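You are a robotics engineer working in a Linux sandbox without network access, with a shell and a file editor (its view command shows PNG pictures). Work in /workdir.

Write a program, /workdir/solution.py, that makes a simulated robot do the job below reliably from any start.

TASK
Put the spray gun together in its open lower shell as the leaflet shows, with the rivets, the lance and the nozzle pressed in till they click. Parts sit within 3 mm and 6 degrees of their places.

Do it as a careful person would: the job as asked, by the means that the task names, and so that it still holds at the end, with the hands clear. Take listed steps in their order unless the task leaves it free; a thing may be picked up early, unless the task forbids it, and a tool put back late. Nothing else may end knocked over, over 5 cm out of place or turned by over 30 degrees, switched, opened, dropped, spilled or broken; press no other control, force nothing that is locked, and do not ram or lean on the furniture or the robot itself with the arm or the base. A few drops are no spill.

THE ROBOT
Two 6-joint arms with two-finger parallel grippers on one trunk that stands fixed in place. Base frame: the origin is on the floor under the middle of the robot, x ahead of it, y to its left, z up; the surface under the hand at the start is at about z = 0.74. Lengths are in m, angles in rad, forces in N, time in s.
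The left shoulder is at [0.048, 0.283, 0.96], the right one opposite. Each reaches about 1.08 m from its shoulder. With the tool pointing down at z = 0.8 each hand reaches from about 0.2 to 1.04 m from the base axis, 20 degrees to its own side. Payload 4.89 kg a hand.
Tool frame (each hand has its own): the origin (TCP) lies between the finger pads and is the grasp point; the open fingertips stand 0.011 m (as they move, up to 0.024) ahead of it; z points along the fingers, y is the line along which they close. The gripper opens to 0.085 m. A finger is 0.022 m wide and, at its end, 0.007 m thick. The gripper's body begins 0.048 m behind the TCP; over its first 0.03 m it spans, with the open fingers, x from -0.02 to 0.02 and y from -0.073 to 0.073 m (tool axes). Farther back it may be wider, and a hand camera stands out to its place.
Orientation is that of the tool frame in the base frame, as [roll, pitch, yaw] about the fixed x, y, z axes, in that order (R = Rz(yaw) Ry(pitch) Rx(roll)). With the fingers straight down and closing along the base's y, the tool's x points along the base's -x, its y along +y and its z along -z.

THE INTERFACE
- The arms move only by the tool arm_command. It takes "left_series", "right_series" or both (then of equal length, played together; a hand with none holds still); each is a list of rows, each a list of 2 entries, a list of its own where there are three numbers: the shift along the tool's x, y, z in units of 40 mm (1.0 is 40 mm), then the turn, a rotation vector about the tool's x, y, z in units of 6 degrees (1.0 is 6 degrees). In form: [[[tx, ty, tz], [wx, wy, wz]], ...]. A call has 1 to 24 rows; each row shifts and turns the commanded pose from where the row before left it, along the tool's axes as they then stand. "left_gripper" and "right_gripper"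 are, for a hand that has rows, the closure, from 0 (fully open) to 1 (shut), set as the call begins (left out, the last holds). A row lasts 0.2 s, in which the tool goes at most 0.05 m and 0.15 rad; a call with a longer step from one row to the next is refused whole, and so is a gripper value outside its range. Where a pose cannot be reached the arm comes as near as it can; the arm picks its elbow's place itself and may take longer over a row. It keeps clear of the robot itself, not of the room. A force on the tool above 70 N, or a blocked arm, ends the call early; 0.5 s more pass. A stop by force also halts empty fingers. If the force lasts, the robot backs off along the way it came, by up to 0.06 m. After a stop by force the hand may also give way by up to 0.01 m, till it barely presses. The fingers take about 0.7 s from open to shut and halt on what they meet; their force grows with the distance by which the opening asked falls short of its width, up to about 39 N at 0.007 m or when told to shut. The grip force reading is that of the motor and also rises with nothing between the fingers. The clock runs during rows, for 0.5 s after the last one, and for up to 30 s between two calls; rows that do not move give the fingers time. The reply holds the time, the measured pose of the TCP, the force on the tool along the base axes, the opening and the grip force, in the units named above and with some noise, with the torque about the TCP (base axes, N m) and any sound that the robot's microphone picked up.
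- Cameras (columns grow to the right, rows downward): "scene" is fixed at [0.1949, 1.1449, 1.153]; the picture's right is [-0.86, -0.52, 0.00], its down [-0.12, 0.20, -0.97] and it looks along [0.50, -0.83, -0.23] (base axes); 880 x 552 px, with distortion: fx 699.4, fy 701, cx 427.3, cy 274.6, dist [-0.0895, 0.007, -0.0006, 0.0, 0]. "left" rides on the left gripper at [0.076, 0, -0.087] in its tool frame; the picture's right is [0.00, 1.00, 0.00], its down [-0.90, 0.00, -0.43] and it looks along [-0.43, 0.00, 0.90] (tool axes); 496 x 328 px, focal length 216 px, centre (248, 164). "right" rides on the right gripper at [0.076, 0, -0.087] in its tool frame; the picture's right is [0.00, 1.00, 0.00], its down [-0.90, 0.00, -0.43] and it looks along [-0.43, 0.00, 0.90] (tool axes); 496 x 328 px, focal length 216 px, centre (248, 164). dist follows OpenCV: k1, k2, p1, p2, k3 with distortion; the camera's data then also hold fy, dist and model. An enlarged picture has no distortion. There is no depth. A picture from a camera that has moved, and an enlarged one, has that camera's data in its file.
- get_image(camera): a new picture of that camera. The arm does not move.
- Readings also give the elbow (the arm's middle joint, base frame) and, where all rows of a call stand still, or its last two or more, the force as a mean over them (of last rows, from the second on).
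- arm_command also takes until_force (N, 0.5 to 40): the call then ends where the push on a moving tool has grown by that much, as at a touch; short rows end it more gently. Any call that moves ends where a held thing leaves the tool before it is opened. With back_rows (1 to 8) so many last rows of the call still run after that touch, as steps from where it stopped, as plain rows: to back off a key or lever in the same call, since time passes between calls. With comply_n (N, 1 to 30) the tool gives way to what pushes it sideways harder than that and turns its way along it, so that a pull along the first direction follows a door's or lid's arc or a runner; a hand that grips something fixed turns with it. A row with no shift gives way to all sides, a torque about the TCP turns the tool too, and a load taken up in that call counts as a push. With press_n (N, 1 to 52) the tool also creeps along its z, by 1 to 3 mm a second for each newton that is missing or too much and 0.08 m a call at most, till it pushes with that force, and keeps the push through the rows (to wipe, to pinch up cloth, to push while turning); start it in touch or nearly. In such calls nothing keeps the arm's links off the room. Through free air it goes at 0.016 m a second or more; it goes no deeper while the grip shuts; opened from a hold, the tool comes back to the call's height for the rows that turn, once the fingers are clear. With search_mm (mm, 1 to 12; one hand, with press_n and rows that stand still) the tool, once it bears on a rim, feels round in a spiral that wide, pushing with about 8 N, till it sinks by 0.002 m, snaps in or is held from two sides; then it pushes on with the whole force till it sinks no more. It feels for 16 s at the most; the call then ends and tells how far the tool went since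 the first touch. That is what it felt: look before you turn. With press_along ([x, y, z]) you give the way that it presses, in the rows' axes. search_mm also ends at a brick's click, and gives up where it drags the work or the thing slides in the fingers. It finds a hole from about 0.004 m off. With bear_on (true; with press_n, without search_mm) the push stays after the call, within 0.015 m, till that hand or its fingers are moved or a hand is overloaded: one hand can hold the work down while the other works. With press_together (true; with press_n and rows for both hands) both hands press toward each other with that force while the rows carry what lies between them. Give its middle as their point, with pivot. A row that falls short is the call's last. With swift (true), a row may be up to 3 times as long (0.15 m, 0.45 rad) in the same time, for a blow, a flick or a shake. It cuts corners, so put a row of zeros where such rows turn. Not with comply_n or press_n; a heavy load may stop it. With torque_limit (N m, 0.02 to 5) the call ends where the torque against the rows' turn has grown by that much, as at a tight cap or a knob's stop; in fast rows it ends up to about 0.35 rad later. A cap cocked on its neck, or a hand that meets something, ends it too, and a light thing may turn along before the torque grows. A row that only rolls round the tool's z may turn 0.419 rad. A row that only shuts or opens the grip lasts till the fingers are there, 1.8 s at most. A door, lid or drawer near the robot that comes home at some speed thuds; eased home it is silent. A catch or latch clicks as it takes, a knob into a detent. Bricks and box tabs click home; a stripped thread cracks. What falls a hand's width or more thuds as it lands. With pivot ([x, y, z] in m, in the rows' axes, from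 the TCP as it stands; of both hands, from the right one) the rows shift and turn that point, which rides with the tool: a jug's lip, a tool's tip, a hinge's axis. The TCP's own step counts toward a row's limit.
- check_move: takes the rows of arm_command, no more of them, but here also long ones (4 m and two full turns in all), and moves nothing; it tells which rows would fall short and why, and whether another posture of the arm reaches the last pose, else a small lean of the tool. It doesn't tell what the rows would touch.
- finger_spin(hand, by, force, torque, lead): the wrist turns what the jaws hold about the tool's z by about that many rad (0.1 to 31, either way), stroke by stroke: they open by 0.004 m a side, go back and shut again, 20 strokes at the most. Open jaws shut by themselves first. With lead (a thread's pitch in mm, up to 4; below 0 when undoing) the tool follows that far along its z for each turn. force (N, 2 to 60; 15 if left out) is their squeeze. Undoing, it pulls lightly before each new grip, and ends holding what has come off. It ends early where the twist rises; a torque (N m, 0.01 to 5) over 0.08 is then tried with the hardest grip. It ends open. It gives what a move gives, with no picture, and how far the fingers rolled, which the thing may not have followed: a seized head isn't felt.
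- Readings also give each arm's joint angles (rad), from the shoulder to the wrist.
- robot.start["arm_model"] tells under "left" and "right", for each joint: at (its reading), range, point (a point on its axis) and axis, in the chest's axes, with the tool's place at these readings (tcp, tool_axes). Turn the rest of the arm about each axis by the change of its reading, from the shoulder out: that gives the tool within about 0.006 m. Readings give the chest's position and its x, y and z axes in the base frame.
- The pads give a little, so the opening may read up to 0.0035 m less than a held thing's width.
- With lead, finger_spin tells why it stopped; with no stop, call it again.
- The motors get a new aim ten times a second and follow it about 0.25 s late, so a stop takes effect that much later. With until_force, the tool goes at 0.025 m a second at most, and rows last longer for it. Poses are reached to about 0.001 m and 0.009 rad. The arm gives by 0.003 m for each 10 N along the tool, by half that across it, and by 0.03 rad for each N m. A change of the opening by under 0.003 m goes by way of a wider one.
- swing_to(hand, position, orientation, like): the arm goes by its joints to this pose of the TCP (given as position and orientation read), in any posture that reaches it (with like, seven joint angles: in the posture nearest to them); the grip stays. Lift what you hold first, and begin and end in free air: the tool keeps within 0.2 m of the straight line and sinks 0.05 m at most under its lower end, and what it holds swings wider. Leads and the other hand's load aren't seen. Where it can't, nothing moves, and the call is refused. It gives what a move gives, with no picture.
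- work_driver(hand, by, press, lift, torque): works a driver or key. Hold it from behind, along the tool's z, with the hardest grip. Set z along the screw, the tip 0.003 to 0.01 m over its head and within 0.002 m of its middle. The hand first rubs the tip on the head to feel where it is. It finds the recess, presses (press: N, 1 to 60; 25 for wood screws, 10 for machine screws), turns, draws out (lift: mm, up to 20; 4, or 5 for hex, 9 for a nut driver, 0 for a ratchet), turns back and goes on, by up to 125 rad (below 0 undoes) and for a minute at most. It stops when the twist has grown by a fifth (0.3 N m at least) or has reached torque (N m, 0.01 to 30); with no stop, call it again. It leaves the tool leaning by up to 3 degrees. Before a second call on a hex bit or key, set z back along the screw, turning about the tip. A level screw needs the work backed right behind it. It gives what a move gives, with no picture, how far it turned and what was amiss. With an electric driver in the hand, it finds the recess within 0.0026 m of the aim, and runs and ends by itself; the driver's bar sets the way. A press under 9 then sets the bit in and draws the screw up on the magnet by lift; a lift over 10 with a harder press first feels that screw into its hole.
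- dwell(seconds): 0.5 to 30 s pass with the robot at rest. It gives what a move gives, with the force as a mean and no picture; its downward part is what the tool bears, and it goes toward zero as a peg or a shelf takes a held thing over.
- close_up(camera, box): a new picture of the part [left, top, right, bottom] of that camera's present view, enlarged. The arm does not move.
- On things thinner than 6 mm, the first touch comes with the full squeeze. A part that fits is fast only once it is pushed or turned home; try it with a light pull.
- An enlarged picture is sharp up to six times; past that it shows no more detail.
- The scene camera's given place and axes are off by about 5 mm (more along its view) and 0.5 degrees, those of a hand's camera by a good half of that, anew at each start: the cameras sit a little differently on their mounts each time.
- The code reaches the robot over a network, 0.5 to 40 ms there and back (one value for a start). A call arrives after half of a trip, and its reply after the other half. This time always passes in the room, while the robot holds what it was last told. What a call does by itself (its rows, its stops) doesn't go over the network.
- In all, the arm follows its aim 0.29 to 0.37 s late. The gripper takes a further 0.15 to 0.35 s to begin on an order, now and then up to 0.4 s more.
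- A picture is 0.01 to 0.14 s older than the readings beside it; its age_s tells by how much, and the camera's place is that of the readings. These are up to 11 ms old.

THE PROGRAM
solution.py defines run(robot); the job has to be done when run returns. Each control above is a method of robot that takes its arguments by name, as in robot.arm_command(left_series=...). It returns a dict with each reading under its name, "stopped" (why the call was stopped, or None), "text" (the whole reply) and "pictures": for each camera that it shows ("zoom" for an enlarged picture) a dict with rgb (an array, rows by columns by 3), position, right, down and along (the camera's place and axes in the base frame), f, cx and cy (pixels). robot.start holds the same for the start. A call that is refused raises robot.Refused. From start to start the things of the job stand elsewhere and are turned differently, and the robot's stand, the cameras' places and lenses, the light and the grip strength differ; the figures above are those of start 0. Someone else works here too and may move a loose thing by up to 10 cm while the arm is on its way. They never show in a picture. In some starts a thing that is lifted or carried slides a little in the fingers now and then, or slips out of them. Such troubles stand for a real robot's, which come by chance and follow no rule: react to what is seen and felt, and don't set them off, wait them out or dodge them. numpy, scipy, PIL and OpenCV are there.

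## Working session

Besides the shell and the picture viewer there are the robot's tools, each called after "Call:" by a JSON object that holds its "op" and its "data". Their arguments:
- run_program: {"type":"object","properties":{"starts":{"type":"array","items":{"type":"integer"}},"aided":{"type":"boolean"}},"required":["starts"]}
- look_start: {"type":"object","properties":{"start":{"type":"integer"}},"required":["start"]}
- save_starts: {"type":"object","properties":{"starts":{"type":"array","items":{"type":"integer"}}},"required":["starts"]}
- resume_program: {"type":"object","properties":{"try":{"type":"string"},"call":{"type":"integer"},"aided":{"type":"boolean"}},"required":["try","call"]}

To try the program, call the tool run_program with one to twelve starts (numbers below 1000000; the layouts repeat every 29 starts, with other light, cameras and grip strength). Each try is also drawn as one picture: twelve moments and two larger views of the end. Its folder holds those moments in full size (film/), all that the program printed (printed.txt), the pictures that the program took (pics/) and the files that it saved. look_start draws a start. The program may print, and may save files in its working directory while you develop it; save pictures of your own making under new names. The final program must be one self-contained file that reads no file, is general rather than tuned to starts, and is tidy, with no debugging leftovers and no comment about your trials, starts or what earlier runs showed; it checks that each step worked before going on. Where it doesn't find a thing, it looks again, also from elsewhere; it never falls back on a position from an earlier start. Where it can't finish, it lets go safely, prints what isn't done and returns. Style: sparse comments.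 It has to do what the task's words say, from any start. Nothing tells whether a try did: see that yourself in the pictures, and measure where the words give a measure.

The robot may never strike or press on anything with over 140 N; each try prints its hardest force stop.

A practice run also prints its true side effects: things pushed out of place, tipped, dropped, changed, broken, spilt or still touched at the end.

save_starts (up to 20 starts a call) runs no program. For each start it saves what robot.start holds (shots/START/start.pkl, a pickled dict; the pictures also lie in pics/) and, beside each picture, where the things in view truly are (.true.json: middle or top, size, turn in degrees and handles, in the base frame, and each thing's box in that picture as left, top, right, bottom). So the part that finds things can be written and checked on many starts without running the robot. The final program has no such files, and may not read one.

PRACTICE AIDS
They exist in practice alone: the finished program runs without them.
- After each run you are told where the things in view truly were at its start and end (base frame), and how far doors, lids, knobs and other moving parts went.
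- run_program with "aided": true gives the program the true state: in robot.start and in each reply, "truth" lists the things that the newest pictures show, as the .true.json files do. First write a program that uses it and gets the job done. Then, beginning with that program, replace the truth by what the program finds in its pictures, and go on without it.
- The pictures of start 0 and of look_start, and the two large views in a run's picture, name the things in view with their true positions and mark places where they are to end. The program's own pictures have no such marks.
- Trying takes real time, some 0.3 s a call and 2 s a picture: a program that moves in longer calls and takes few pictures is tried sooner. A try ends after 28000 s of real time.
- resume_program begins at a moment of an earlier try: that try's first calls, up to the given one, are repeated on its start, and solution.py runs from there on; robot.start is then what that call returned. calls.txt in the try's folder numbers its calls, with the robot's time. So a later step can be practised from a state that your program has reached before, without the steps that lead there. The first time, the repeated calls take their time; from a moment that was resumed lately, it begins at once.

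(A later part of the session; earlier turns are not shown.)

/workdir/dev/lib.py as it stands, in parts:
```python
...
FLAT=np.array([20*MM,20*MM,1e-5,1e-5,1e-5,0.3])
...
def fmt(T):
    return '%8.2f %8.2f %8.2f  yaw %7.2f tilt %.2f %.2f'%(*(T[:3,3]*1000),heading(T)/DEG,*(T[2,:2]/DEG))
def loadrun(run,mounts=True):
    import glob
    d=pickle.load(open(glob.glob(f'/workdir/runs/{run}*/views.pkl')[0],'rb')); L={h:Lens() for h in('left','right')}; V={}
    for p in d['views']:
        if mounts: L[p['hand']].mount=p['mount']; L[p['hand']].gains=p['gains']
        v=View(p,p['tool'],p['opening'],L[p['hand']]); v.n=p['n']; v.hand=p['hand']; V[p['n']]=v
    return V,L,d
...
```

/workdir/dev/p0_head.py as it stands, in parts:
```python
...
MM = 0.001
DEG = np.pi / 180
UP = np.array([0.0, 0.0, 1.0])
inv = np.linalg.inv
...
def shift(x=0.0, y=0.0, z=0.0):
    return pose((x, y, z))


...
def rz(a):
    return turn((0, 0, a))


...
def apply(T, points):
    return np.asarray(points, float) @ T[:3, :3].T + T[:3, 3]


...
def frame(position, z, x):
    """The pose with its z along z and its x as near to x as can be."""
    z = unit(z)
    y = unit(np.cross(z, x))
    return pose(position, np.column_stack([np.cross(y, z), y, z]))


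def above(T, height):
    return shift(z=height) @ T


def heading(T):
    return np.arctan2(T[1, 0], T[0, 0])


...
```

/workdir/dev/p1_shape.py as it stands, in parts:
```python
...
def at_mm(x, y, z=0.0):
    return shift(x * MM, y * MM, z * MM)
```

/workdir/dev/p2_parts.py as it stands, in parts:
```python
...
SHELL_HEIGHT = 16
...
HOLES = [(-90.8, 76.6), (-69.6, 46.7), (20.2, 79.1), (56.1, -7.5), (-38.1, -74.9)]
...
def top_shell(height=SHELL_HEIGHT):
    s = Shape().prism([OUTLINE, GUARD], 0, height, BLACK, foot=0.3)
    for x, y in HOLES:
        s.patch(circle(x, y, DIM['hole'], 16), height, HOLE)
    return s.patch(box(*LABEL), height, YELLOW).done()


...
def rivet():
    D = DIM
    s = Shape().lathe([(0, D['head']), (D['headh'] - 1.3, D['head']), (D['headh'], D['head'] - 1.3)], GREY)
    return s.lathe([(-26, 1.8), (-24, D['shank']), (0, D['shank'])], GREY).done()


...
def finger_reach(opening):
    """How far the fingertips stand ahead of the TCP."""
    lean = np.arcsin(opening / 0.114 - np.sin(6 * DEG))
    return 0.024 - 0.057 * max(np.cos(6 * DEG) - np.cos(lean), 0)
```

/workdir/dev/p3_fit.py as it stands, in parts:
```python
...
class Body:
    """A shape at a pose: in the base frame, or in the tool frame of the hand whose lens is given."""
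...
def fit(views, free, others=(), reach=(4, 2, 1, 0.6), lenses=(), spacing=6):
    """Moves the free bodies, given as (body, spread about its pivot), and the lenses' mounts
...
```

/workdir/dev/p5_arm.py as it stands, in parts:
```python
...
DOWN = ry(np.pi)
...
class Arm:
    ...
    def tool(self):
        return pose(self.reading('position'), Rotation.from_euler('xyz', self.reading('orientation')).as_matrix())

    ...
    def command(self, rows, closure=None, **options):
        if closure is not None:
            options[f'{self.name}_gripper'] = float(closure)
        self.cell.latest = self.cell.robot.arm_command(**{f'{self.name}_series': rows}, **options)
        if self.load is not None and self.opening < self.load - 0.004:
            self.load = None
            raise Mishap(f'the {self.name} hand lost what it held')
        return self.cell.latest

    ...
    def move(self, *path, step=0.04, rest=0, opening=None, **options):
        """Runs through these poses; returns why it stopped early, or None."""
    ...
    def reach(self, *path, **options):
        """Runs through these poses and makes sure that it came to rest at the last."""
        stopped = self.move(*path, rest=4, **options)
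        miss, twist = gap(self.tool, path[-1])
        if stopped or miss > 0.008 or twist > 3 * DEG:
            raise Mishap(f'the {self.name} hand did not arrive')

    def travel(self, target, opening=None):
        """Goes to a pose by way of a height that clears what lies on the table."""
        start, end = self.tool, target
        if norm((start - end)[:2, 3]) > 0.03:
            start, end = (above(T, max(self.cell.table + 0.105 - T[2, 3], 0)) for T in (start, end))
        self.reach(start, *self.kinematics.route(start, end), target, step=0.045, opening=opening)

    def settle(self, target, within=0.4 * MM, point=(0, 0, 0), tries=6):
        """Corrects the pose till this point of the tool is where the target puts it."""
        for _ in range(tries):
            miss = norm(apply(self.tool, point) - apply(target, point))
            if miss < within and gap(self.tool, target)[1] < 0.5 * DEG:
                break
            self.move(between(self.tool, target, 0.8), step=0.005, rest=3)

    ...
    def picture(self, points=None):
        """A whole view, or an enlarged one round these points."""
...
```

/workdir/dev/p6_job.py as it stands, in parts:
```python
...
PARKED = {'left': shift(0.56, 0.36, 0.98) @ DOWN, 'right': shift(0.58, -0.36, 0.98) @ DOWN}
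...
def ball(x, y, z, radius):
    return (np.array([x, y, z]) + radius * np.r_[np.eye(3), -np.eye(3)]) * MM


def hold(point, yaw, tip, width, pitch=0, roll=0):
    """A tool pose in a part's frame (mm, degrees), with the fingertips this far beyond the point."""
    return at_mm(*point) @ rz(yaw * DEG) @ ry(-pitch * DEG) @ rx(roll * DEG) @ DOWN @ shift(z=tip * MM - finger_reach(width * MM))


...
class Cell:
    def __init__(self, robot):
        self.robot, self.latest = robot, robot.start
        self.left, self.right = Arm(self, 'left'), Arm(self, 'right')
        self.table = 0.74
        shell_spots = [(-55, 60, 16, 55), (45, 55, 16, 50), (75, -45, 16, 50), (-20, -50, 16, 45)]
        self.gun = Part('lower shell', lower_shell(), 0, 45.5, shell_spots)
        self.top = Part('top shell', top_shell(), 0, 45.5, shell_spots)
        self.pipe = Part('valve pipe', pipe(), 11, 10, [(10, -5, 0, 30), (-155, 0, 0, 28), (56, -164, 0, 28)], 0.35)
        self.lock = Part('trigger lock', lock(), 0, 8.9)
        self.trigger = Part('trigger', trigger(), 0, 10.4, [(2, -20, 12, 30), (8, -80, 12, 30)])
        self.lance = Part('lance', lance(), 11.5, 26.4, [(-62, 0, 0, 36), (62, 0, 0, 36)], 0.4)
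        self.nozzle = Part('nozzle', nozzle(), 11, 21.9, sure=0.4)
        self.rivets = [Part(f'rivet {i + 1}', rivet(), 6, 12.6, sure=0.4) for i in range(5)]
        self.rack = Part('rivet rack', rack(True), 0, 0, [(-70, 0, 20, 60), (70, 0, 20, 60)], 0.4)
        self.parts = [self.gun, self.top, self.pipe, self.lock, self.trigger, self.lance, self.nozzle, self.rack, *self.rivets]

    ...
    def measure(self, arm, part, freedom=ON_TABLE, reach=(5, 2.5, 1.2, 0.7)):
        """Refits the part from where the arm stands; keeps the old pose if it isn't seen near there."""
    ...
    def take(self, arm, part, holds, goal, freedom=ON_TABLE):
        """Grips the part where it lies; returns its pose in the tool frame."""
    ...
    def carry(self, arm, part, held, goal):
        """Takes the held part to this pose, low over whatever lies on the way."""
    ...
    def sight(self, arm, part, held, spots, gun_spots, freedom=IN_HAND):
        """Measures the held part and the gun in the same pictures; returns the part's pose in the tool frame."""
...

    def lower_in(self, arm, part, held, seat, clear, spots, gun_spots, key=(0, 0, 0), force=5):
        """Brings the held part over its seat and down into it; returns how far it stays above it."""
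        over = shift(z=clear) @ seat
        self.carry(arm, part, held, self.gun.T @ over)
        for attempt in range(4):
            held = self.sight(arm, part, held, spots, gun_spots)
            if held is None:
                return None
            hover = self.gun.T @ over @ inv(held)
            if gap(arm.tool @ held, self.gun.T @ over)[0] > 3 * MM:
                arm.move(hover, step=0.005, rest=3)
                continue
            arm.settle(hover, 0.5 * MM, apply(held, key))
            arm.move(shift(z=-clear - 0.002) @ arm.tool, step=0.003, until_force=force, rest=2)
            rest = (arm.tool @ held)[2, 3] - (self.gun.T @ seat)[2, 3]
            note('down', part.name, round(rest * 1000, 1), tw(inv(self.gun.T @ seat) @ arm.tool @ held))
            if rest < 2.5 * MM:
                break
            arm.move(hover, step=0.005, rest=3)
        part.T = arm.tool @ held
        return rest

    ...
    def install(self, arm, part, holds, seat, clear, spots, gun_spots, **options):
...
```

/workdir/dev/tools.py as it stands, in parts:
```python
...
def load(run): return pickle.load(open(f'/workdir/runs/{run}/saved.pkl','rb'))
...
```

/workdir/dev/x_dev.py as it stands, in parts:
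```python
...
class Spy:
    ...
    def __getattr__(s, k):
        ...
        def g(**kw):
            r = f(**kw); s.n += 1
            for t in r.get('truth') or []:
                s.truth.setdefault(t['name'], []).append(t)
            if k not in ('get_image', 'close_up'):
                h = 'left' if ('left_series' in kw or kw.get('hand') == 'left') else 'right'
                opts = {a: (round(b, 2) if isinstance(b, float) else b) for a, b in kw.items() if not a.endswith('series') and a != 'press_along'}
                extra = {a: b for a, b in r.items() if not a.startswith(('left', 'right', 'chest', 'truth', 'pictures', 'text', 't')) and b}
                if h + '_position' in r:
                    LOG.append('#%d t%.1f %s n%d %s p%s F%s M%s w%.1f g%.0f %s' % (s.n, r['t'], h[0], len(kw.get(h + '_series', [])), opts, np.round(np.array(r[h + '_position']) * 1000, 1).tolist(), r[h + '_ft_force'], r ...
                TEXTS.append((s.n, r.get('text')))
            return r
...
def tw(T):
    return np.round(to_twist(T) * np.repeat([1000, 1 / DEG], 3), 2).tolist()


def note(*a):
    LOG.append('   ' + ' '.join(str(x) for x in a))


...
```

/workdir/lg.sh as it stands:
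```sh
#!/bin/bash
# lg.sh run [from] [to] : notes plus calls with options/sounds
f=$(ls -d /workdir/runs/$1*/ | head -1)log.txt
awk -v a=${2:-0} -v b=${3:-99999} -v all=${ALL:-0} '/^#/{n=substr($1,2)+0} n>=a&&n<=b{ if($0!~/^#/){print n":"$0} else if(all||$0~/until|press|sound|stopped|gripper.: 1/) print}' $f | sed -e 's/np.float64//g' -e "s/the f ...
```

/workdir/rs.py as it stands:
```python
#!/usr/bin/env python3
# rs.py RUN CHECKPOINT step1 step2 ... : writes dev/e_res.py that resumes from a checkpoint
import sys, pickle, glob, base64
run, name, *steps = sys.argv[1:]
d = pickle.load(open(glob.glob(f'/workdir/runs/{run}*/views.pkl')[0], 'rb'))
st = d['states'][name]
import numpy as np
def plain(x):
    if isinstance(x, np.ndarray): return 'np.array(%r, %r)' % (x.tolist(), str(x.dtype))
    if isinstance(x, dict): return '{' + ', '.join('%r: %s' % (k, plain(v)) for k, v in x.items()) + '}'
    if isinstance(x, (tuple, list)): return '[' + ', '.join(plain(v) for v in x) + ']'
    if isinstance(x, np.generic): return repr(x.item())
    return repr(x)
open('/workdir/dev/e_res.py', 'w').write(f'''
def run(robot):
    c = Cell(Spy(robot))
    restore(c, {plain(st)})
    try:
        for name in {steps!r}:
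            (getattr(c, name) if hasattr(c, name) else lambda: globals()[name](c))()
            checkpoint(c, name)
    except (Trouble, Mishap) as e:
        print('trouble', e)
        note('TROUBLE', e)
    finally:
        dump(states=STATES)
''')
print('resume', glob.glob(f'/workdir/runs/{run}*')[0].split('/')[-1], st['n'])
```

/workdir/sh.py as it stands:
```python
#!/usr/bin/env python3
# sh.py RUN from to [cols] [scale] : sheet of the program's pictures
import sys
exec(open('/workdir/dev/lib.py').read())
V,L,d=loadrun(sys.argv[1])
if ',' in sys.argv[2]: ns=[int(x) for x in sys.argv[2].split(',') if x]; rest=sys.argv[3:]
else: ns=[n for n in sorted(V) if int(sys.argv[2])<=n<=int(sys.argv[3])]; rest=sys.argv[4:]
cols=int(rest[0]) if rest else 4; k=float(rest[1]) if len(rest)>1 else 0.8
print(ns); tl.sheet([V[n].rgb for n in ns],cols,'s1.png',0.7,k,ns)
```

```bash
cd /workdir && ALL=1 W=190 ./lg.sh 017 ; ./sh.py 017 0 999 4 0.8
```

```text
:   choose rivet 1 2 [1.4 0. ]
#232 t320.1 r n14 {'right_gripper': 0.0} p[915.8, -135.9, 876.4] F[-0.2, -0.1, 0.3] M[0.02, 0.0, 0.02] w85.1 g0 
232:   measure rivet 1 0.87 [930.10 -137.30 770.47 yaw -0.09 tilt -0.00 0.00] [0.47, -0.12, -0.0, 0.0, 0.0, -0.09]
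#234 t322.1 r n6 {'right_gripper': 0.66} p[922.6, -137.3, 823.6] F[-0.1, 0.3, -0.3] M[0.0, 0.0, -0.01] w28.4 g0 
#235 t324.7 r n10 {'until_force': 5} p[926.4, -138.9, 794.0] F[0.1, 0.2, -0.2] M[0.0, -0.01, 0.01] w28.4 g0 
#236 t327.2 r n7 {'right_gripper': 1.0} p[926.4, -138.9, 794.2] F[-1.5, -0.5, 0.2] M[0.04, -0.01, -0.03] w12.7 g39 
236:   off [-0.76, 1.61, 1.05, 0.07, 0.42, -0.17]
236:   carry rivet 1 [25, 25, 23, 20, 18, 0, 0, 0, 0, 0, 0, 6, 6, 6]
#237 t329.1 r n6 {} p[927.6, -138.9, 818.7] F[-0.2, 0.6, -0.7] M[-0.03, 0.0, 0.03] w12.7 g39 
#238 t333.6 r n19 {} p[815.7, 12.4, 826.5] F[-0.2, 0.1, -0.3] M[-0.03, 0.0, 0.02] w12.7 g38 
238:   sight rivet 1 [0.68 0.9 ] in hand [0.51, 0.39, 0.18, -0.88, 0.04, 0.06] gun [-0.53, 0.02, 0.0, -0.0, -0.0, 0.28]
#242 t335.4 r n4 {} p[817.3, 12.2, 826.3] F[-0.2, -0.8, 0.8] M[-0.01, 0.01, -0.01] w12.7 g39 
#243 t336.9 r n4 {} p[816.8, 10.7, 826.6] F[-0.7, 0.0, -1.2] M[0.02, -0.02, -0.02] w12.7 g39 
#244 t338.4 r n4 {} p[816.7, 10.6, 826.6] F[-0.1, 0.2, 0.3] M[0.0, -0.02, 0.01] w12.7 g39 
244:   sight rivet 1 [0.79 0.9 ] in hand [0.19, -0.03, -0.14, -0.2, -0.04, 0.04] gun [-0.09, -0.08, 0.0, -0.0, -0.0, 0.02]
#248 t340.2 r n4 {} p[817.1, 11.9, 826.7] F[0.2, -0.2, 0.0] M[0.03, 0.02, 0.02] w12.7 g39 
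#249 t341.7 r n4 {} p[817.6, 11.5, 826.1] F[0.0, 0.5, 0.1] M[0.02, 0.0, 0.03] w12.7 g39 
#250 t343.1 r n4 {} p[816.6, 11.1, 826.2] F[-0.2, 0.6, -0.2] M[0.0, 0.0, 0.0] w12.7 g39 
#251 t344.6 r n4 {} p[817.4, 11.4, 826.1] F[0.1, -0.8, 0.0] M[0.03, 0.01, 0.0] w12.7 g38 
#252 t346.1 r n4 {'until_force': 6} p[818.2, 10.7, 823.1] F[-0.3, -0.3, 0.5] M[-0.03, 0.0, -0.03] w12.7 g38 
252:   down [0.99, -0.48, 26.75, 0.07, -0.05, -0.32] [-0.09, 0.1, 0.04]
#253 t347.6 r n4 {'until_force': 6} p[817.3, 11.5, 820.3] F[0.1, 0.4, 0.0] M[0.03, 0.01, 0.03] w12.7 g39 
253:   down [0.09, 0.32, 23.95, 0.07, -0.05, -0.32] [0.26, 0.24, -0.04]
#254 t349.1 r n4 {'until_force': 6} p[817.5, 11.5, 817.1] F[1.0, -0.2, 0.5] M[0.04, 0.01, 0.0] w12.7 g39 
254:   down [0.29, 0.32, 20.75, 0.07, -0.05, -0.32] [-0.06, -0.28, 0.0]
#255 t350.6 r n4 {'until_force': 6} p[817.6, 11.5, 814.3] F[0.1, -0.4, -0.5] M[-0.01, 0.0, -0.02] w12.7 g39 
255:   down [0.39, 0.32, 17.95, 0.07, -0.05, -0.32] [-0.18, 0.07, 0.17]
#256 t352.0 r n4 {'until_force': 6} p[818.5, 12.1, 811.4] F[-0.2, -0.1, 0.3] M[0.0, -0.03, 0.01] w12.7 g39 
256:   down [1.29, 0.91, 15.05, 0.07, -0.05, -0.32] [-0.46, -0.43, 0.5]
#257 t353.5 r n4 {'until_force': 6} p[818.6, 12.2, 808.2] F[0.9, -0.5, 0.1] M[0.0, 0.0, 0.01] w12.7 g39 
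257:   down [1.4, 1.01, 11.85, 0.07, -0.05, -0.32] [-0.07, 0.17, -0.02]
#258 t355.0 r n4 {'until_force': 6} p[818.5, 11.6, 804.7] F[-0.4, -0.5, 0.5] M[-0.01, 0.0, 0.0] w12.7 g39 
258:   down [1.24, 0.41, 8.35, 0.07, 0.07, -0.32] [-0.74, 0.21, 0.12]
#259 t356.5 r n4 {'until_force': 6} p[818.1, 11.4, 801.5] F[-0.1, 0.1, -0.8] M[0.01, 0.01, -0.04] w12.7 g38 
259:   down [0.84, 0.26, 5.15, 0.18, 0.07, -0.31] [-0.74, 0.28, -0.22]
#260 t358.0 r n4 {'until_force': 6} p[818.2, 12.0, 798.6] F[-0.2, 0.6, -0.1] M[0.01, -0.01, -0.02] w12.7 g39 
260:   down [0.95, 0.86, 2.25, 0.18, 0.07, -0.31] [-0.41, 0.81, 0.0]
#262 t360.5 r n7 {'right_gripper': 0.77} p[818.2, 12.0, 798.6] F[0.1, 0.1, 0.3] M[0.01, 0.02, 0.02] w19.9 g0 
#263 t362.4 r n6 {} p[818.8, 12.1, 819.9] F[0.1, 0.2, -0.9] M[0.0, 0.0, -0.01] w19.9 g0 
#265 t364.9 r n9 {'right_gripper': 1.0} p[820.0, 10.9, 821.6] F[0.0, -0.2, 0.1] M[-0.01, 0.01, 0.02] w0.1 g30 
#266 t367.3 r n11 {'until_force': 3} p[819.5, 12.3, 803.0] F[0.4, -0.1, 0.5] M[0.0, 0.04, -0.01] w0.1 g29 {'stopped': "stopped in row 9 (right hand): the force on the tool changed by as much
266:   press [0.74, 0.74, -0.63, -0.21, 0.23, 0.03] None
#267 t368.8 r n4 {} p[819.7, 12.3, 802.2] F[0.4, 0.1, 2.7] M[0.03, 0.02, -0.02] w0.1 g29 
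267:   press [0.54, 0.74, 0.17, -0.21, 0.23, 0.03] [-0.43, -0.12, 1.37]
#268 t370.3 r n4 {} p[819.7, 12.4, 802.2] F[-0.8, -0.1, 4.1] M[-0.03, -0.02, 0.0] w0.1 g29 
268:   press [0.54, 0.84, 0.17, -0.21, 0.23, 0.03] [-0.53, -0.2, 4.05]
#269 t371.8 r n4 {} p[819.7, 12.4, 802.1] F[-1.0, -0.7, 8.1] M[-0.02, 0.05, -0.01] w0.1 g29 
269:   press [0.54, 0.84, 0.27, -0.21, 0.11, 0.03] [-1.55, -0.72, 7.51]
#270 t373.2 r n4 {} p[819.7, 12.4, 802.1] F[-2.6, 0.0, 8.7] M[-0.05, 0.08, 0.01] w0.1 g29 
270:   press [0.54, 0.84, 0.27, -0.21, 0.11, 0.03] [-2.01, -0.88, 9.16]
#271 t374.7 r n4 {} p[819.7, 12.4, 802.0] F[-2.5, -1.4, 11.3] M[-0.06, 0.02, 0.01] w0.1 g28 
271:   press [0.54, 0.84, 0.37, -0.21, 0.11, 0.03] [-2.79, -1.29, 11.1]
#272 t376.2 r n4 {} p[819.7, 12.4, 802.0] F[-3.3, -1.7, 12.6] M[-0.01, 0.12, 0.02] w0.1 g29 
272:   press [0.54, 0.84, 0.37, -0.21, 0.11, 0.03] [-3.08, -1.51, 12.77]
#273 t377.7 r n4 {} p[819.8, 12.4, 802.0] F[-3.7, -2.0, 16.2] M[-0.02, 0.07, -0.01] w0.1 g29 
273:   press [0.44, 0.84, 0.37, -0.21, 0.0, -0.03] [-4.53, -2.3, 16.49]
#274 t379.2 r n4 {} p[819.8, 12.5, 801.9] F[-4.8, -2.6, 18.1] M[-0.07, 0.07, -0.03] w0.1 g30 
274:   press [0.44, 0.94, 0.47, -0.21, 0.0, -0.03] [-4.63, -2.51, 18.27]
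#275 t380.7 r n4 {} p[819.9, 12.5, 801.9] F[-5.8, -1.3, 20.4] M[-0.05, 0.13, 0.01] w0.1 g29 
275:   press [0.34, 0.94, 0.47, -0.21, 0.0, -0.03] [-5.67, -2.76, 21.71]
#276 t382.1 r n4 {} p[819.9, 12.5, 801.8] F[-6.9, -2.5, 24.5] M[-0.07, 0.11, -0.01] w0.1 g29 
276:   press [0.34, 0.94, 0.57, -0.21, -0.11, -0.03] [-6.49, -3.36, 24.85]
#277 t383.6 r n4 {} p[820.0, 12.6, 801.8] F[-6.9, -3.0, 27.3] M[-0.03, 0.1, 0.0] w0.1 g29 
277:   press [0.24, 1.04, 0.57, -0.21, -0.11, -0.03] [-7.05, -3.59, 26.72]
#278 t385.1 r n4 {} p[820.1, 12.6, 801.8] F[-8.3, -3.7, 28.2] M[-0.08, 0.14, 0.04] w0.1 g28 
#279 t387.4 r n8 {'right_gripper': 0.0} p[819.5, 11.6, 825.5] F[0.0, -0.3, -0.6] M[0.01, 0.0, 0.01] w85.2 g0 
279:   CHECKPOINT riv 280
[233, 239, 240, 241, 245, 246, 247, 261, 264, 280]
```

View /workdir/pics/s1.png

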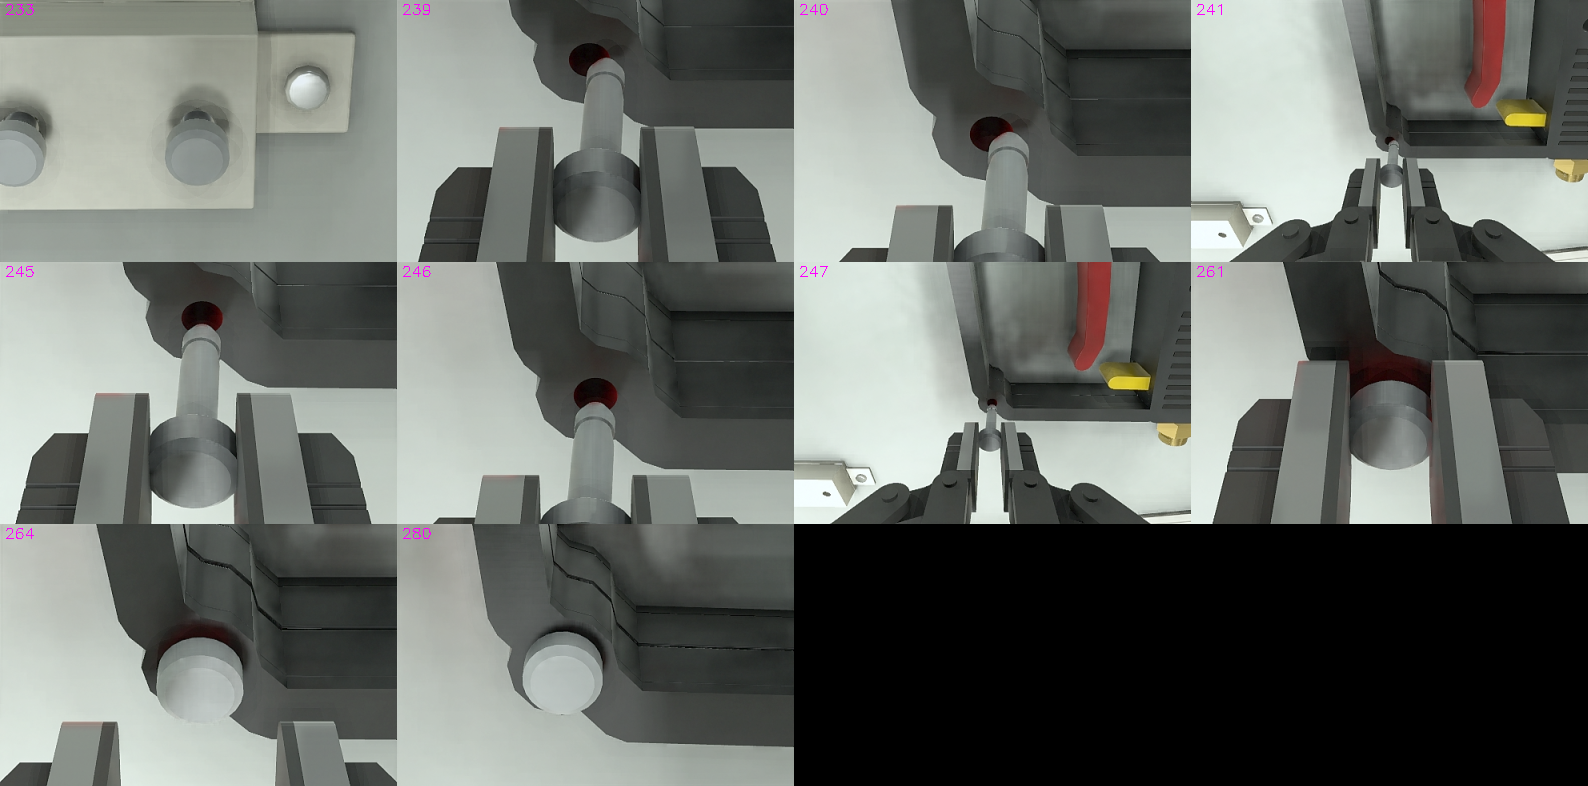

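```bash
cd /workdir && python3 - <<'E'
import pickle,glob
for run in ('013','015','016','017'):
    d=pickle.load(open(glob.glob(f'/workdir/runs/{run}*/views.pkl')[0],'rb'))
    for n,t in d['texts']:
        ls=[l for l in t.split('\n') if not l.startswith(('right_','chest','left_','t:','left joints','right joints'))]
        if ls: print(run,n,[l[:200] for l in ls])
E
./sh.py 017 264,280 2 1.5
```

```text
013 100 ["stopped in row 5 (left hand): the force on the tool changed by as much as was asked; the commanded pose now lies on the row's line, as far along as the tool got"]
015 131 ["stopped in row 4 (left hand): the force on the tool changed by as much as was asked; the commanded pose now lies on the row's line, as far along as the tool got"]
015 167 ["stopped in row 9 (right hand): the force on the tool changed by as much as was asked; the commanded pose now lies on the row's line, as far along as the tool got"]
016 187 ["stopped in row 4 (right hand): the force on the tool changed by as much as was asked; the commanded pose now lies on the row's line, as far along as the tool got"]
017 266 ['heard: snap', "stopped in row 9 (right hand): the force on the tool changed by as much as was asked; the commanded pose now lies on the row's line, as far along as the tool got"]
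[264, 280]
```

```bash
cd /workdir && python3 - <<'E'
p='dev/p5_arm.py'; s=open(p).read()
s=s.replace('''        if self.load is not None and self.opening''','''        self.cell.snaps += 'snap' in str(self.cell.latest.get('heard'))
        if self.load is not None and self.opening''')
open(p,'w').write(s)
p='dev/p6_job.py'; s=open(p).read()
s=s.replace("        self.table = 0.74\n","        self.table, self.snaps = 0.74, 0\n")
s=s.replace("key=(0, 0, 0), force=5):","key=(0, 0, 0), force=5, near=2.5 * MM):").replace("if rest < 2.5 * MM:","if rest < near:")
s=s.rstrip()+'''

    def press_rivet(self, arm, rivet):
        """Presses the head down with the shut fingers; returns how far it stays above its place."""
        home = frame(apply(rivet.T, (0, 0, 5.9 * MM)), -UP, arm.tool[:3, 0]) @ shift(z=-finger_reach(0))
        arm.move(above(home, 0.03), opening=0, rest=5)
        arm.reach(above(home, 0.012), step=0.008)
        for force in (12, 30):
            arm.move(above(home, -0.004 - force * 0.0004), step=0.002, until_force=force)
            rest = arm.tool[2, 3] - home[2, 3]
            note('pressed', round(rest * 1000, 1), self.snaps)
            if self.snaps:
                break
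        arm.move(above(home, 0.02), step=0.005)
        arm.reach(above(home, 0.06), opening=0.085)
        return rest

    def fit_rivet(self, rivet, hole):
        arm = self.right
        seat = at_mm(*hole, 2 * SHELL_HEIGHT) @ rz(-heading(self.gun.T))
        holds = [hold((0, 0, 3), 0, 4, 12.6, pitch=pitch) for pitch in (0, 8, 15, 22)]
        self.snaps = 0
        self.install(arm, rivet, holds, seat, 30, [ball(0, 0, -10, 18)], [ball(*hole, 32, 12), ball(*hole, 32, 70)],
                     key=(0, 0, -0.026), force=3, near=8 * MM)
        self.press_rivet(arm, rivet)
'''
open(p,'w').write(s)
p='dev/x_dev.py'; s=open(p).read()
s=s.replace("extra = {a: b for a, b in r.items() if not a.startswith(('left', 'right', 'chest', 'truth', 'pictures', 'text', 't')) and b}",
"extra = ' '.join(l[:110].replace('the force on the tool changed by as much as was asked; the commanded pose now lies on the row', 'TOUCH').split('TOUCH')[0] + '|' for l in r['text'].split('\\n') if not l.startswith(('right_', 'chest', 'left_', 't:', 'left joints', 'right joints')))")
s=s.replace("l[:110].replace('the force on the tool changed by as much as was asked; the commanded pose now lies on the row', 'TOUCH').split('TOUCH')[0]","l.split('the force on the tool changed by')[0][:160]")
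open(p,'w').write(s)
E
sed -i 's/until|press|sound|stopped/until|press|heard|reach|stopped/' lg.sh
cat >> dev/e10.py <<'E'


def rest_rivets(c):
    c.rivets[0].seat = at_mm(*HOLES[4], 32)
    c.right.travel(c.gun.T @ at_mm(0, 20, 130) @ rz(-90 * DEG) @ DOWN)
    c.measure(c.right, c.gun)
    for r, h in zip(c.rivets[1:], [HOLES[k] for k in (3, 2, 0, 1)]):
        c.fit_rivet(r, h)


def steady(c):
    c.right.travel(PARKED['right'])
    c.take(c.left, c.gun, [hold((-27, 63, 8), 180, -3, 51.5, pitch=15)], c.gun.T)


def lance_exp(c):
    arm, r = c.right, c.lance
    seat = at_mm(-217.4, 61.5, 16)
    held = c.take(arm, r, [hold((28, 0, 0), 180, 7, 26.4)], c.gun.T @ seat)
    over = seat @ shift(x=-0.021)
    c.carry(arm, r, held, c.gun.T @ over)
    for k in range(2):
        held = c.sight(arm, r, held, [ball(80, 0, 0, 20), ball(30, 0, 0, 30)], [ball(-125, 61.5, 16, 20)])
        arm.settle(c.gun.T @ over @ inv(held), 0.5 * MM, apply(held, (0.095, 0, 0)))
    for k in range(12):
        stop = arm.move(arm.tool @ held @ shift(x=0.0025) @ inv(held), step=0.003, until_force=15, rest=3)
        note('in', tw(inv(c.gun.T @ seat) @ arm.tool @ held), c.latest.get('right_mean force'), c.latest.get('left_ft_force'))
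        if stop or c.snaps > 1: break
    arm.picture(apply(c.gun.T @ seat, ball(80, 0, 0, 25)))
E
sed -i "s/self.gun = Part('lower shell', lower_shell(), 0, 45.5/self.gun = Part('lower shell', lower_shell(), 0, 45.5/" dev/p6_job.py
python3 - <<'E'
p='/workdir/dev/e10.py'; s=open(p).read()
s=s.replace("    c.take(c.left, c.gun, [hold((-27","    c.gun.width = 0.0515\n    c.take(c.left, c.gun, [hold((-27")
s=s.replace("    seat = at_mm(-217.4, 61.5, 16)\n","    seat = at_mm(-217.4, 61.5, 16); c.snaps = 0\n").replace("c.snaps > 1","c.snaps")
open(p,'w').write(s)
E
./rs.py 017 riv rest_rivets steady lance_exp && ./mk.sh p6_job.py x_dev.py e10.py e_res.py
```

```text
resume 017_start0 280
```

Call:
{"op": "resume_program", "data": {"try": "017_start0", "call": 280, "aided": true}}

```text
start 0: the program ran to its end; ended at 450 s after 53 calls; force stops 0; side effects: none; picture: runs/018_start0/film.png
truly, at the start (base frame, m): lower gun shell middle [0.848, 0.013, 0.754], turned -90.0 degrees; gun valve pipe middle [0.789, 0.301, 0.751], turned 130.0 degrees; gun trigger middle [0.775, 0.255, 0.75], turned -80.0 degrees; trigger lock middle [0.76, 0.428, 0.75], turned -71.0 degrees; top gun shell middle [0.788, -0.272, 0.748], turned -91.0 degrees; push rivet middle [0.93, -0.137, 0.76], turned 180.0 degrees; push rivet middle [0.93, -0.173, 0.76], turned 180.0 degrees; push rivet middle [0.93, -0.209, 0.76], turned 180.0 degrees; push rivet middle [0.93, -0.245, 0.76], turned 180.0 degrees; push rivet middle [0.93, -0.281, 0.76], turned 180.0 degrees; short lance middle [0.638, 0.007, 0.751], turned 20.0 degrees; lance nozzle middle [0.93, -0.338, 0.773], turned -167.0 degrees; black lead middle [0.693, -0.436, 0.743]; black plug middle [0.78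, -0.415, 0.746], turned -90.0 degrees; black plug middle [0.78, -0.457, 0.746], turned -90.0 degrees; red lead middle [0.697, -0.53, 0.743]
truly, at the end (base frame, m): lower gun shell middle [0.749, 0.044, 0.754], turned 87.0 degrees; gun valve pipe middle [0.771, 0.029, 0.756], turned -25.0 degrees; gun trigger middle [0.751, 0.055, 0.754], turned 90.0 degrees; trigger lock middle [0.815, 0.096, 0.755], turned 88.0 degrees; top gun shell middle [0.749, 0.044, 0.764], turned 87.0 degrees; push rivet middle [0.821, 0.002, 0.762], turned -161.0 degrees; push rivet middle [0.753, 0.106, 0.788], turned 179.0 degrees; push rivet middle [0.93, -0.209, 0.76], turned 180.0 degrees; push rivet middle [0.93, -0.245, 0.76], turned 180.0 degrees; push rivet middle [0.93, -0.281, 0.76], turned 180.0 degrees; short lance middle [0.685, -0.251, 0.751], turned -164.0 degrees; lance nozzle middle [0.93, -0.338, 0.773], turned -167.0 degrees; spray gun leaflet middle [1.1, 0.109, 0.873], turned -79.0 degrees
trouble the rivet 2 is not in its place
```

```bash
cd /workdir && ALL=1 W=190 ./lg.sh 018 ; ./sh.py 018 0 999 5 0.7
```

```text
#281 t389.8 r n8 {} p[727.5, 48.9, 870.6] F[-0.2, -0.1, 0.3] M[0.02, 0.0, 0.02] w85.1 g0 
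281:   measure gun 0.29 [748.20 46.28 740.47 yaw 89.51 tilt -0.00 0.00] [-3.27, -2.92, 0.0, 0.0, -0.0, -0.59]
281:   choose rivet 2 2 [0.12 0.  ]
#286 t393.1 r n11 {'right_gripper': 0.0} p[913.5, -173.7, 876.1] F[-0.1, 0.3, -0.3] M[0.0, 0.0, -0.01] w85.1 g0 
286:   measure rivet 2 0.89 [929.91 -173.25 770.47 yaw -0.03 tilt -0.00 -0.00] [0.14, -0.06, -0.0, -0.0, 0.0, -0.03]
#288 t395.0 r n6 {'right_gripper': 0.66} p[924.2, -172.7, 824.5] F[-0.3, -0.1, -0.1] M[0.0, 0.0, 0.01] w28.6 g0 
#289 t396.5 r n4 {} p[922.2, -173.1, 822.7] F[-0.1, -0.4, -0.8] M[0.01, -0.01, 0.01] w28.6 g0 
#290 t399.0 r n9 {'until_force': 5} p[926.2, -172.5, 794.2] F[-0.3, -0.4, 0.3] M[-0.01, 0.01, -0.01] w28.6 g0 
#291 t401.7 r n7 {'right_gripper': 1.0} p[926.2, -172.5, 794.2] F[-0.2, 0.2, 0.1] M[-0.01, 0.0, 0.04] w12.1 g39 
291:   off [-0.79, -0.74, 1.04, -0.07, -0.09, 0.12]
291:   carry rivet 2 [25, 25, 24, 22, 21, 19, 0, 0, 0, 0, 0, 0, 0, 21, 21, 21, 20, 19, 11, 10, 9, 7, 6, 4]
#292 t403.4 r n5 {} p[926.3, -172.7, 819.5] F[0.4, 1.0, 0.2] M[-0.01, 0.01, -0.01] w12.1 g39 
#293 t408.9 r n24 {} p[756.8, 93.7, 828.8] F[-0.5, -0.6, 0.9] M[-0.03, 0.0, -0.05] w12.1 g39 
#294 t410.7 r n6 {} p[749.5, 105.9, 825.0] F[0.6, 0.7, -0.9] M[0.0, 0.01, 0.01] w12.1 g39 
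294:   sight rivet 2 [0.79 0.11] in hand [-0.01, -0.13, -0.39, 0.45, 0.15, -0.04] gun [0.51, 0.04, -0.0, 0.0, 0.0, 0.15]
#298 t412.5 r n4 {} p[748.6, 105.4, 825.0] F[-0.3, -1.1, 0.2] M[0.01, -0.01, 0.0] w12.1 g38 
#299 t414.0 r n4 {} p[748.7, 105.2, 825.9] F[0.7, 0.2, 0.0] M[0.0, 0.02, 0.0] w12.1 g39 
#300 t415.5 r n4 {} p[749.5, 105.7, 826.0] F[-0.6, 0.7, 0.0] M[0.01, -0.02, -0.01] w12.1 g39 
#301 t417.0 r n4 {} p[749.6, 105.7, 826.0] F[-0.3, -0.6, -0.4] M[0.01, -0.03, 0.0] w12.1 g39 
#302 t418.2 r n13 {'until_force': 3} p[748.9, 105.5, 822.2] F[0.6, -0.1, 1.2] M[0.03, -0.02, 0.01] w12.1 g39 stopped in row 3 (right hand): |
302:   down rivet 2 26.4 [-0.28, -0.3, 26.36, -0.06, 0.36, 0.3]
#303 t419.7 r n4 {} p[748.5, 106.2, 825.6] F[-0.5, 0.4, 0.9] M[-0.03, 0.01, 0.0] w12.1 g39 
303:   sight rivet 2 [0.78 0.14] in hand [0.19, 0.04, -0.26, 0.11, 0.04, -0.02] gun [0.6, -0.1, -0.0, 0.0, 0.0, 0.18]
#307 t421.5 r n4 {} p[749.3, 106.1, 825.6] F[1.0, -0.2, 0.5] M[0.04, 0.01, 0.0] w12.1 g39 
#308 t422.7 r n13 {'until_force': 3} p[749.5, 106.4, 822.3] F[0.0, -0.2, 0.5] M[0.0, -0.02, -0.02] w12.1 g38 stopped in row 4 (right hand): |
308:   down rivet 2 26.7 [0.25, 0.71, 26.72, 0.1, -0.03, 0.38]
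#309 t424.2 r n4 {} p[749.1, 105.3, 825.2] F[0.7, 0.0, 0.2] M[0.01, -0.02, 0.05] w12.1 g39 
309:   sight rivet 2 [0.8  0.11] in hand [0.18, 0.04, -0.24, 0.11, -0.0, -0.02] gun [0.83, 0.22, -0.0, -0.0, 0.0, 0.02]
#313 t426.0 r n4 {} p[749.1, 105.3, 825.2] F[0.9, -0.5, 0.1] M[0.0, 0.0, 0.01] w12.1 g39 
#314 t427.4 r n4 {} p[750.0, 105.3, 825.0] F[0.6, 0.2, 0.2] M[0.0, 0.0, -0.02] w12.1 g39 
#315 t428.9 r n4 {} p[749.6, 105.8, 825.5] F[-0.6, -0.1, -0.2] M[0.01, 0.0, -0.03] w12.1 g38 
#316 t430.2 r n13 {'until_force': 3} p[749.8, 106.2, 822.2] F[-0.4, 0.1, 1.4] M[0.05, 0.0, 0.02] w12.1 g39 stopped in row 4 (right hand): |
316:   down rivet 2 26.8 [0.34, 0.5, 26.83, 0.02, -0.04, 0.08]
#317 t431.7 r n4 {} p[750.2, 105.2, 825.1] F[0.1, -0.4, -0.6] M[-0.01, -0.04, 0.01] w12.1 g39 
317:   sight rivet 2 [0.77 0.1 ] in hand [0.11, 0.05, -0.19, 0.08, 0.02, -0.02] gun [0.46, -0.03, -0.0, -0.0, 0.0, -0.03]
#321 t433.5 r n4 {} p[748.4, 105.6, 825.1] F[-0.1, 0.2, -0.6] M[-0.03, -0.01, -0.01] w12.1 g39 
#322 t435.0 r n4 {} p[749.4, 106.2, 826.1] F[-0.6, 0.2, 0.4] M[0.01, -0.04, -0.01] w12.1 g39 
#323 t436.5 r n4 {} p[749.5, 106.2, 825.1] F[0.5, -1.8, -0.3] M[0.02, 0.02, -0.02] w12.1 g39 
#324 t438.0 r n4 {} p[750.2, 105.3, 825.1] F[0.0, -0.3, 0.6] M[0.0, 0.03, -0.03] w12.1 g39 
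#325 t439.4 r n4 {} p[748.7, 105.8, 825.0] F[0.4, -0.4, -0.5] M[0.01, 0.01, 0.02] w12.1 g39 
#326 t440.9 r n4 {} p[750.0, 105.2, 825.0] F[-0.5, -0.9, 0.2] M[-0.02, 0.02, 0.0] w12.1 g39 
#327 t442.2 r n13 {'until_force': 3} p[750.2, 105.5, 822.2] F[0.3, -1.0, 0.5] M[-0.01, -0.02, 0.01] w12.1 g39 stopped in row 4 (right hand): |
327:   down rivet 2 27.0 [0.64, -0.16, 27.01, 0.02, -0.13, -0.03]
#328 t443.7 r n4 {} p[749.4, 106.0, 824.8] F[-0.3, -0.2, -0.2] M[-0.03, 0.03, 0.06] w12.1 g39 
#329 t445.9 r n7 {'right_gripper': 0.76} p[749.4, 106.0, 824.8] F[0.9, 0.9, 0.6] M[-0.01, -0.06, -0.03] w20.1 g0 
#330 t447.4 r n4 {} p[745.6, 104.9, 848.7] F[0.2, -0.8, 0.9] M[-0.01, -0.01, 0.0] w20.1 g0 
#331 t449.5 r n7 {'right_gripper': 0.0} p[739.3, 105.0, 898.7] F[0.1, 1.1, -0.2] M[-0.01, 0.06, -0.05] w85.1 g0 
331:   seated rivet 2 [0.16 0.39] [-7.17, -2.98, -0.0, 0.0, -0.0, 2.04] 7.8
331:   TROUBLE the rivet 2 is not in its place
[282, 283, 284, 285, 287, 295, 296, 297, 304, 305, 306, 310, 311, 312, 318, 319, 320, 332, 333]
```

View /workdir/pics/s1.png

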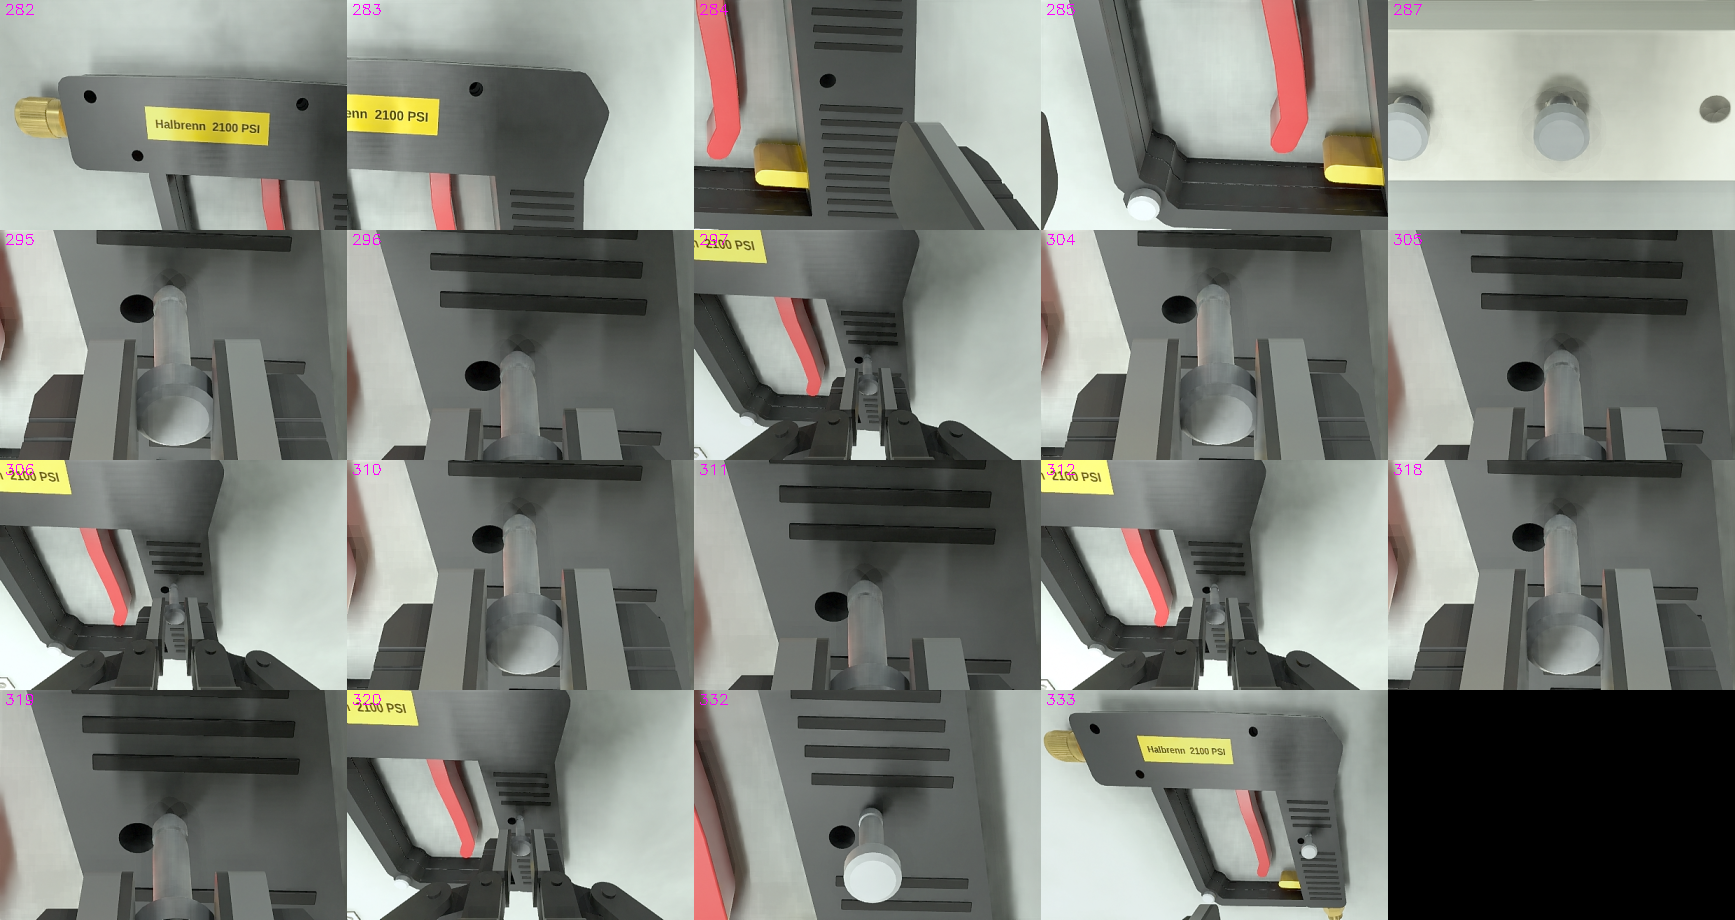

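```bash
cd /workdir && python3 - <<'E'
exec(open('dev/lib.py').read())
G=top_shell(32)
for run,groups in (('017',[[241],[247]]),('018',[[282,283,284,285],[297],[306],[312],[320],[333]])):
    V,L,d=loadrun(run)
    for g in groups:
        b=Body(G,shift(.747,.047,.74047)@rz(88*DEG))
        sc=fit([V[n] for n in g],[(b,FLAT)],(),(10,5,2.5,1.2,.7))
        print(run,g,np.round(sc,2),fmt(b.T))
E
sed -n 276,284p runs/018_start0/calls.txt; cat runs/018_start0/printed.txt
```

```text
017 [241] [0.8]   745.10    49.60   740.47  yaw   90.21 tilt 0.00 -0.00
017 [247] [0.82]   745.18    49.55   740.47  yaw   90.14 tilt 0.00 -0.00
018 [282, 283, 284, 285] [0.86]   748.89    43.88   740.47  yaw   87.49 tilt 0.00 0.00
018 [297] [0.85]   749.04    43.71   740.47  yaw   87.53 tilt -0.00 0.00
018 [306] [0.87]   749.10    43.77   740.47  yaw   87.50 tilt -0.00 0.00
018 [312] [0.83]   749.11    44.11   740.47  yaw   87.52 tilt -0.00 0.00
018 [320] [0.87]   749.30    43.69   740.47  yaw   87.51 tilt 0.00 0.00
018 [333] [0.8]   749.21    43.75   740.47  yaw   87.47 tilt -0.00 0.00
276 382.1 s arm_command
277 383.6 s arm_command
278 385.1 s arm_command
279 387.4 s arm_command
280 387.4 s close_up
281 389.8 s arm_command
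282 389.9 s close_up
283 389.9 s close_up
284 389.9 s close_up
trouble the rivet 2 is not in its place
```

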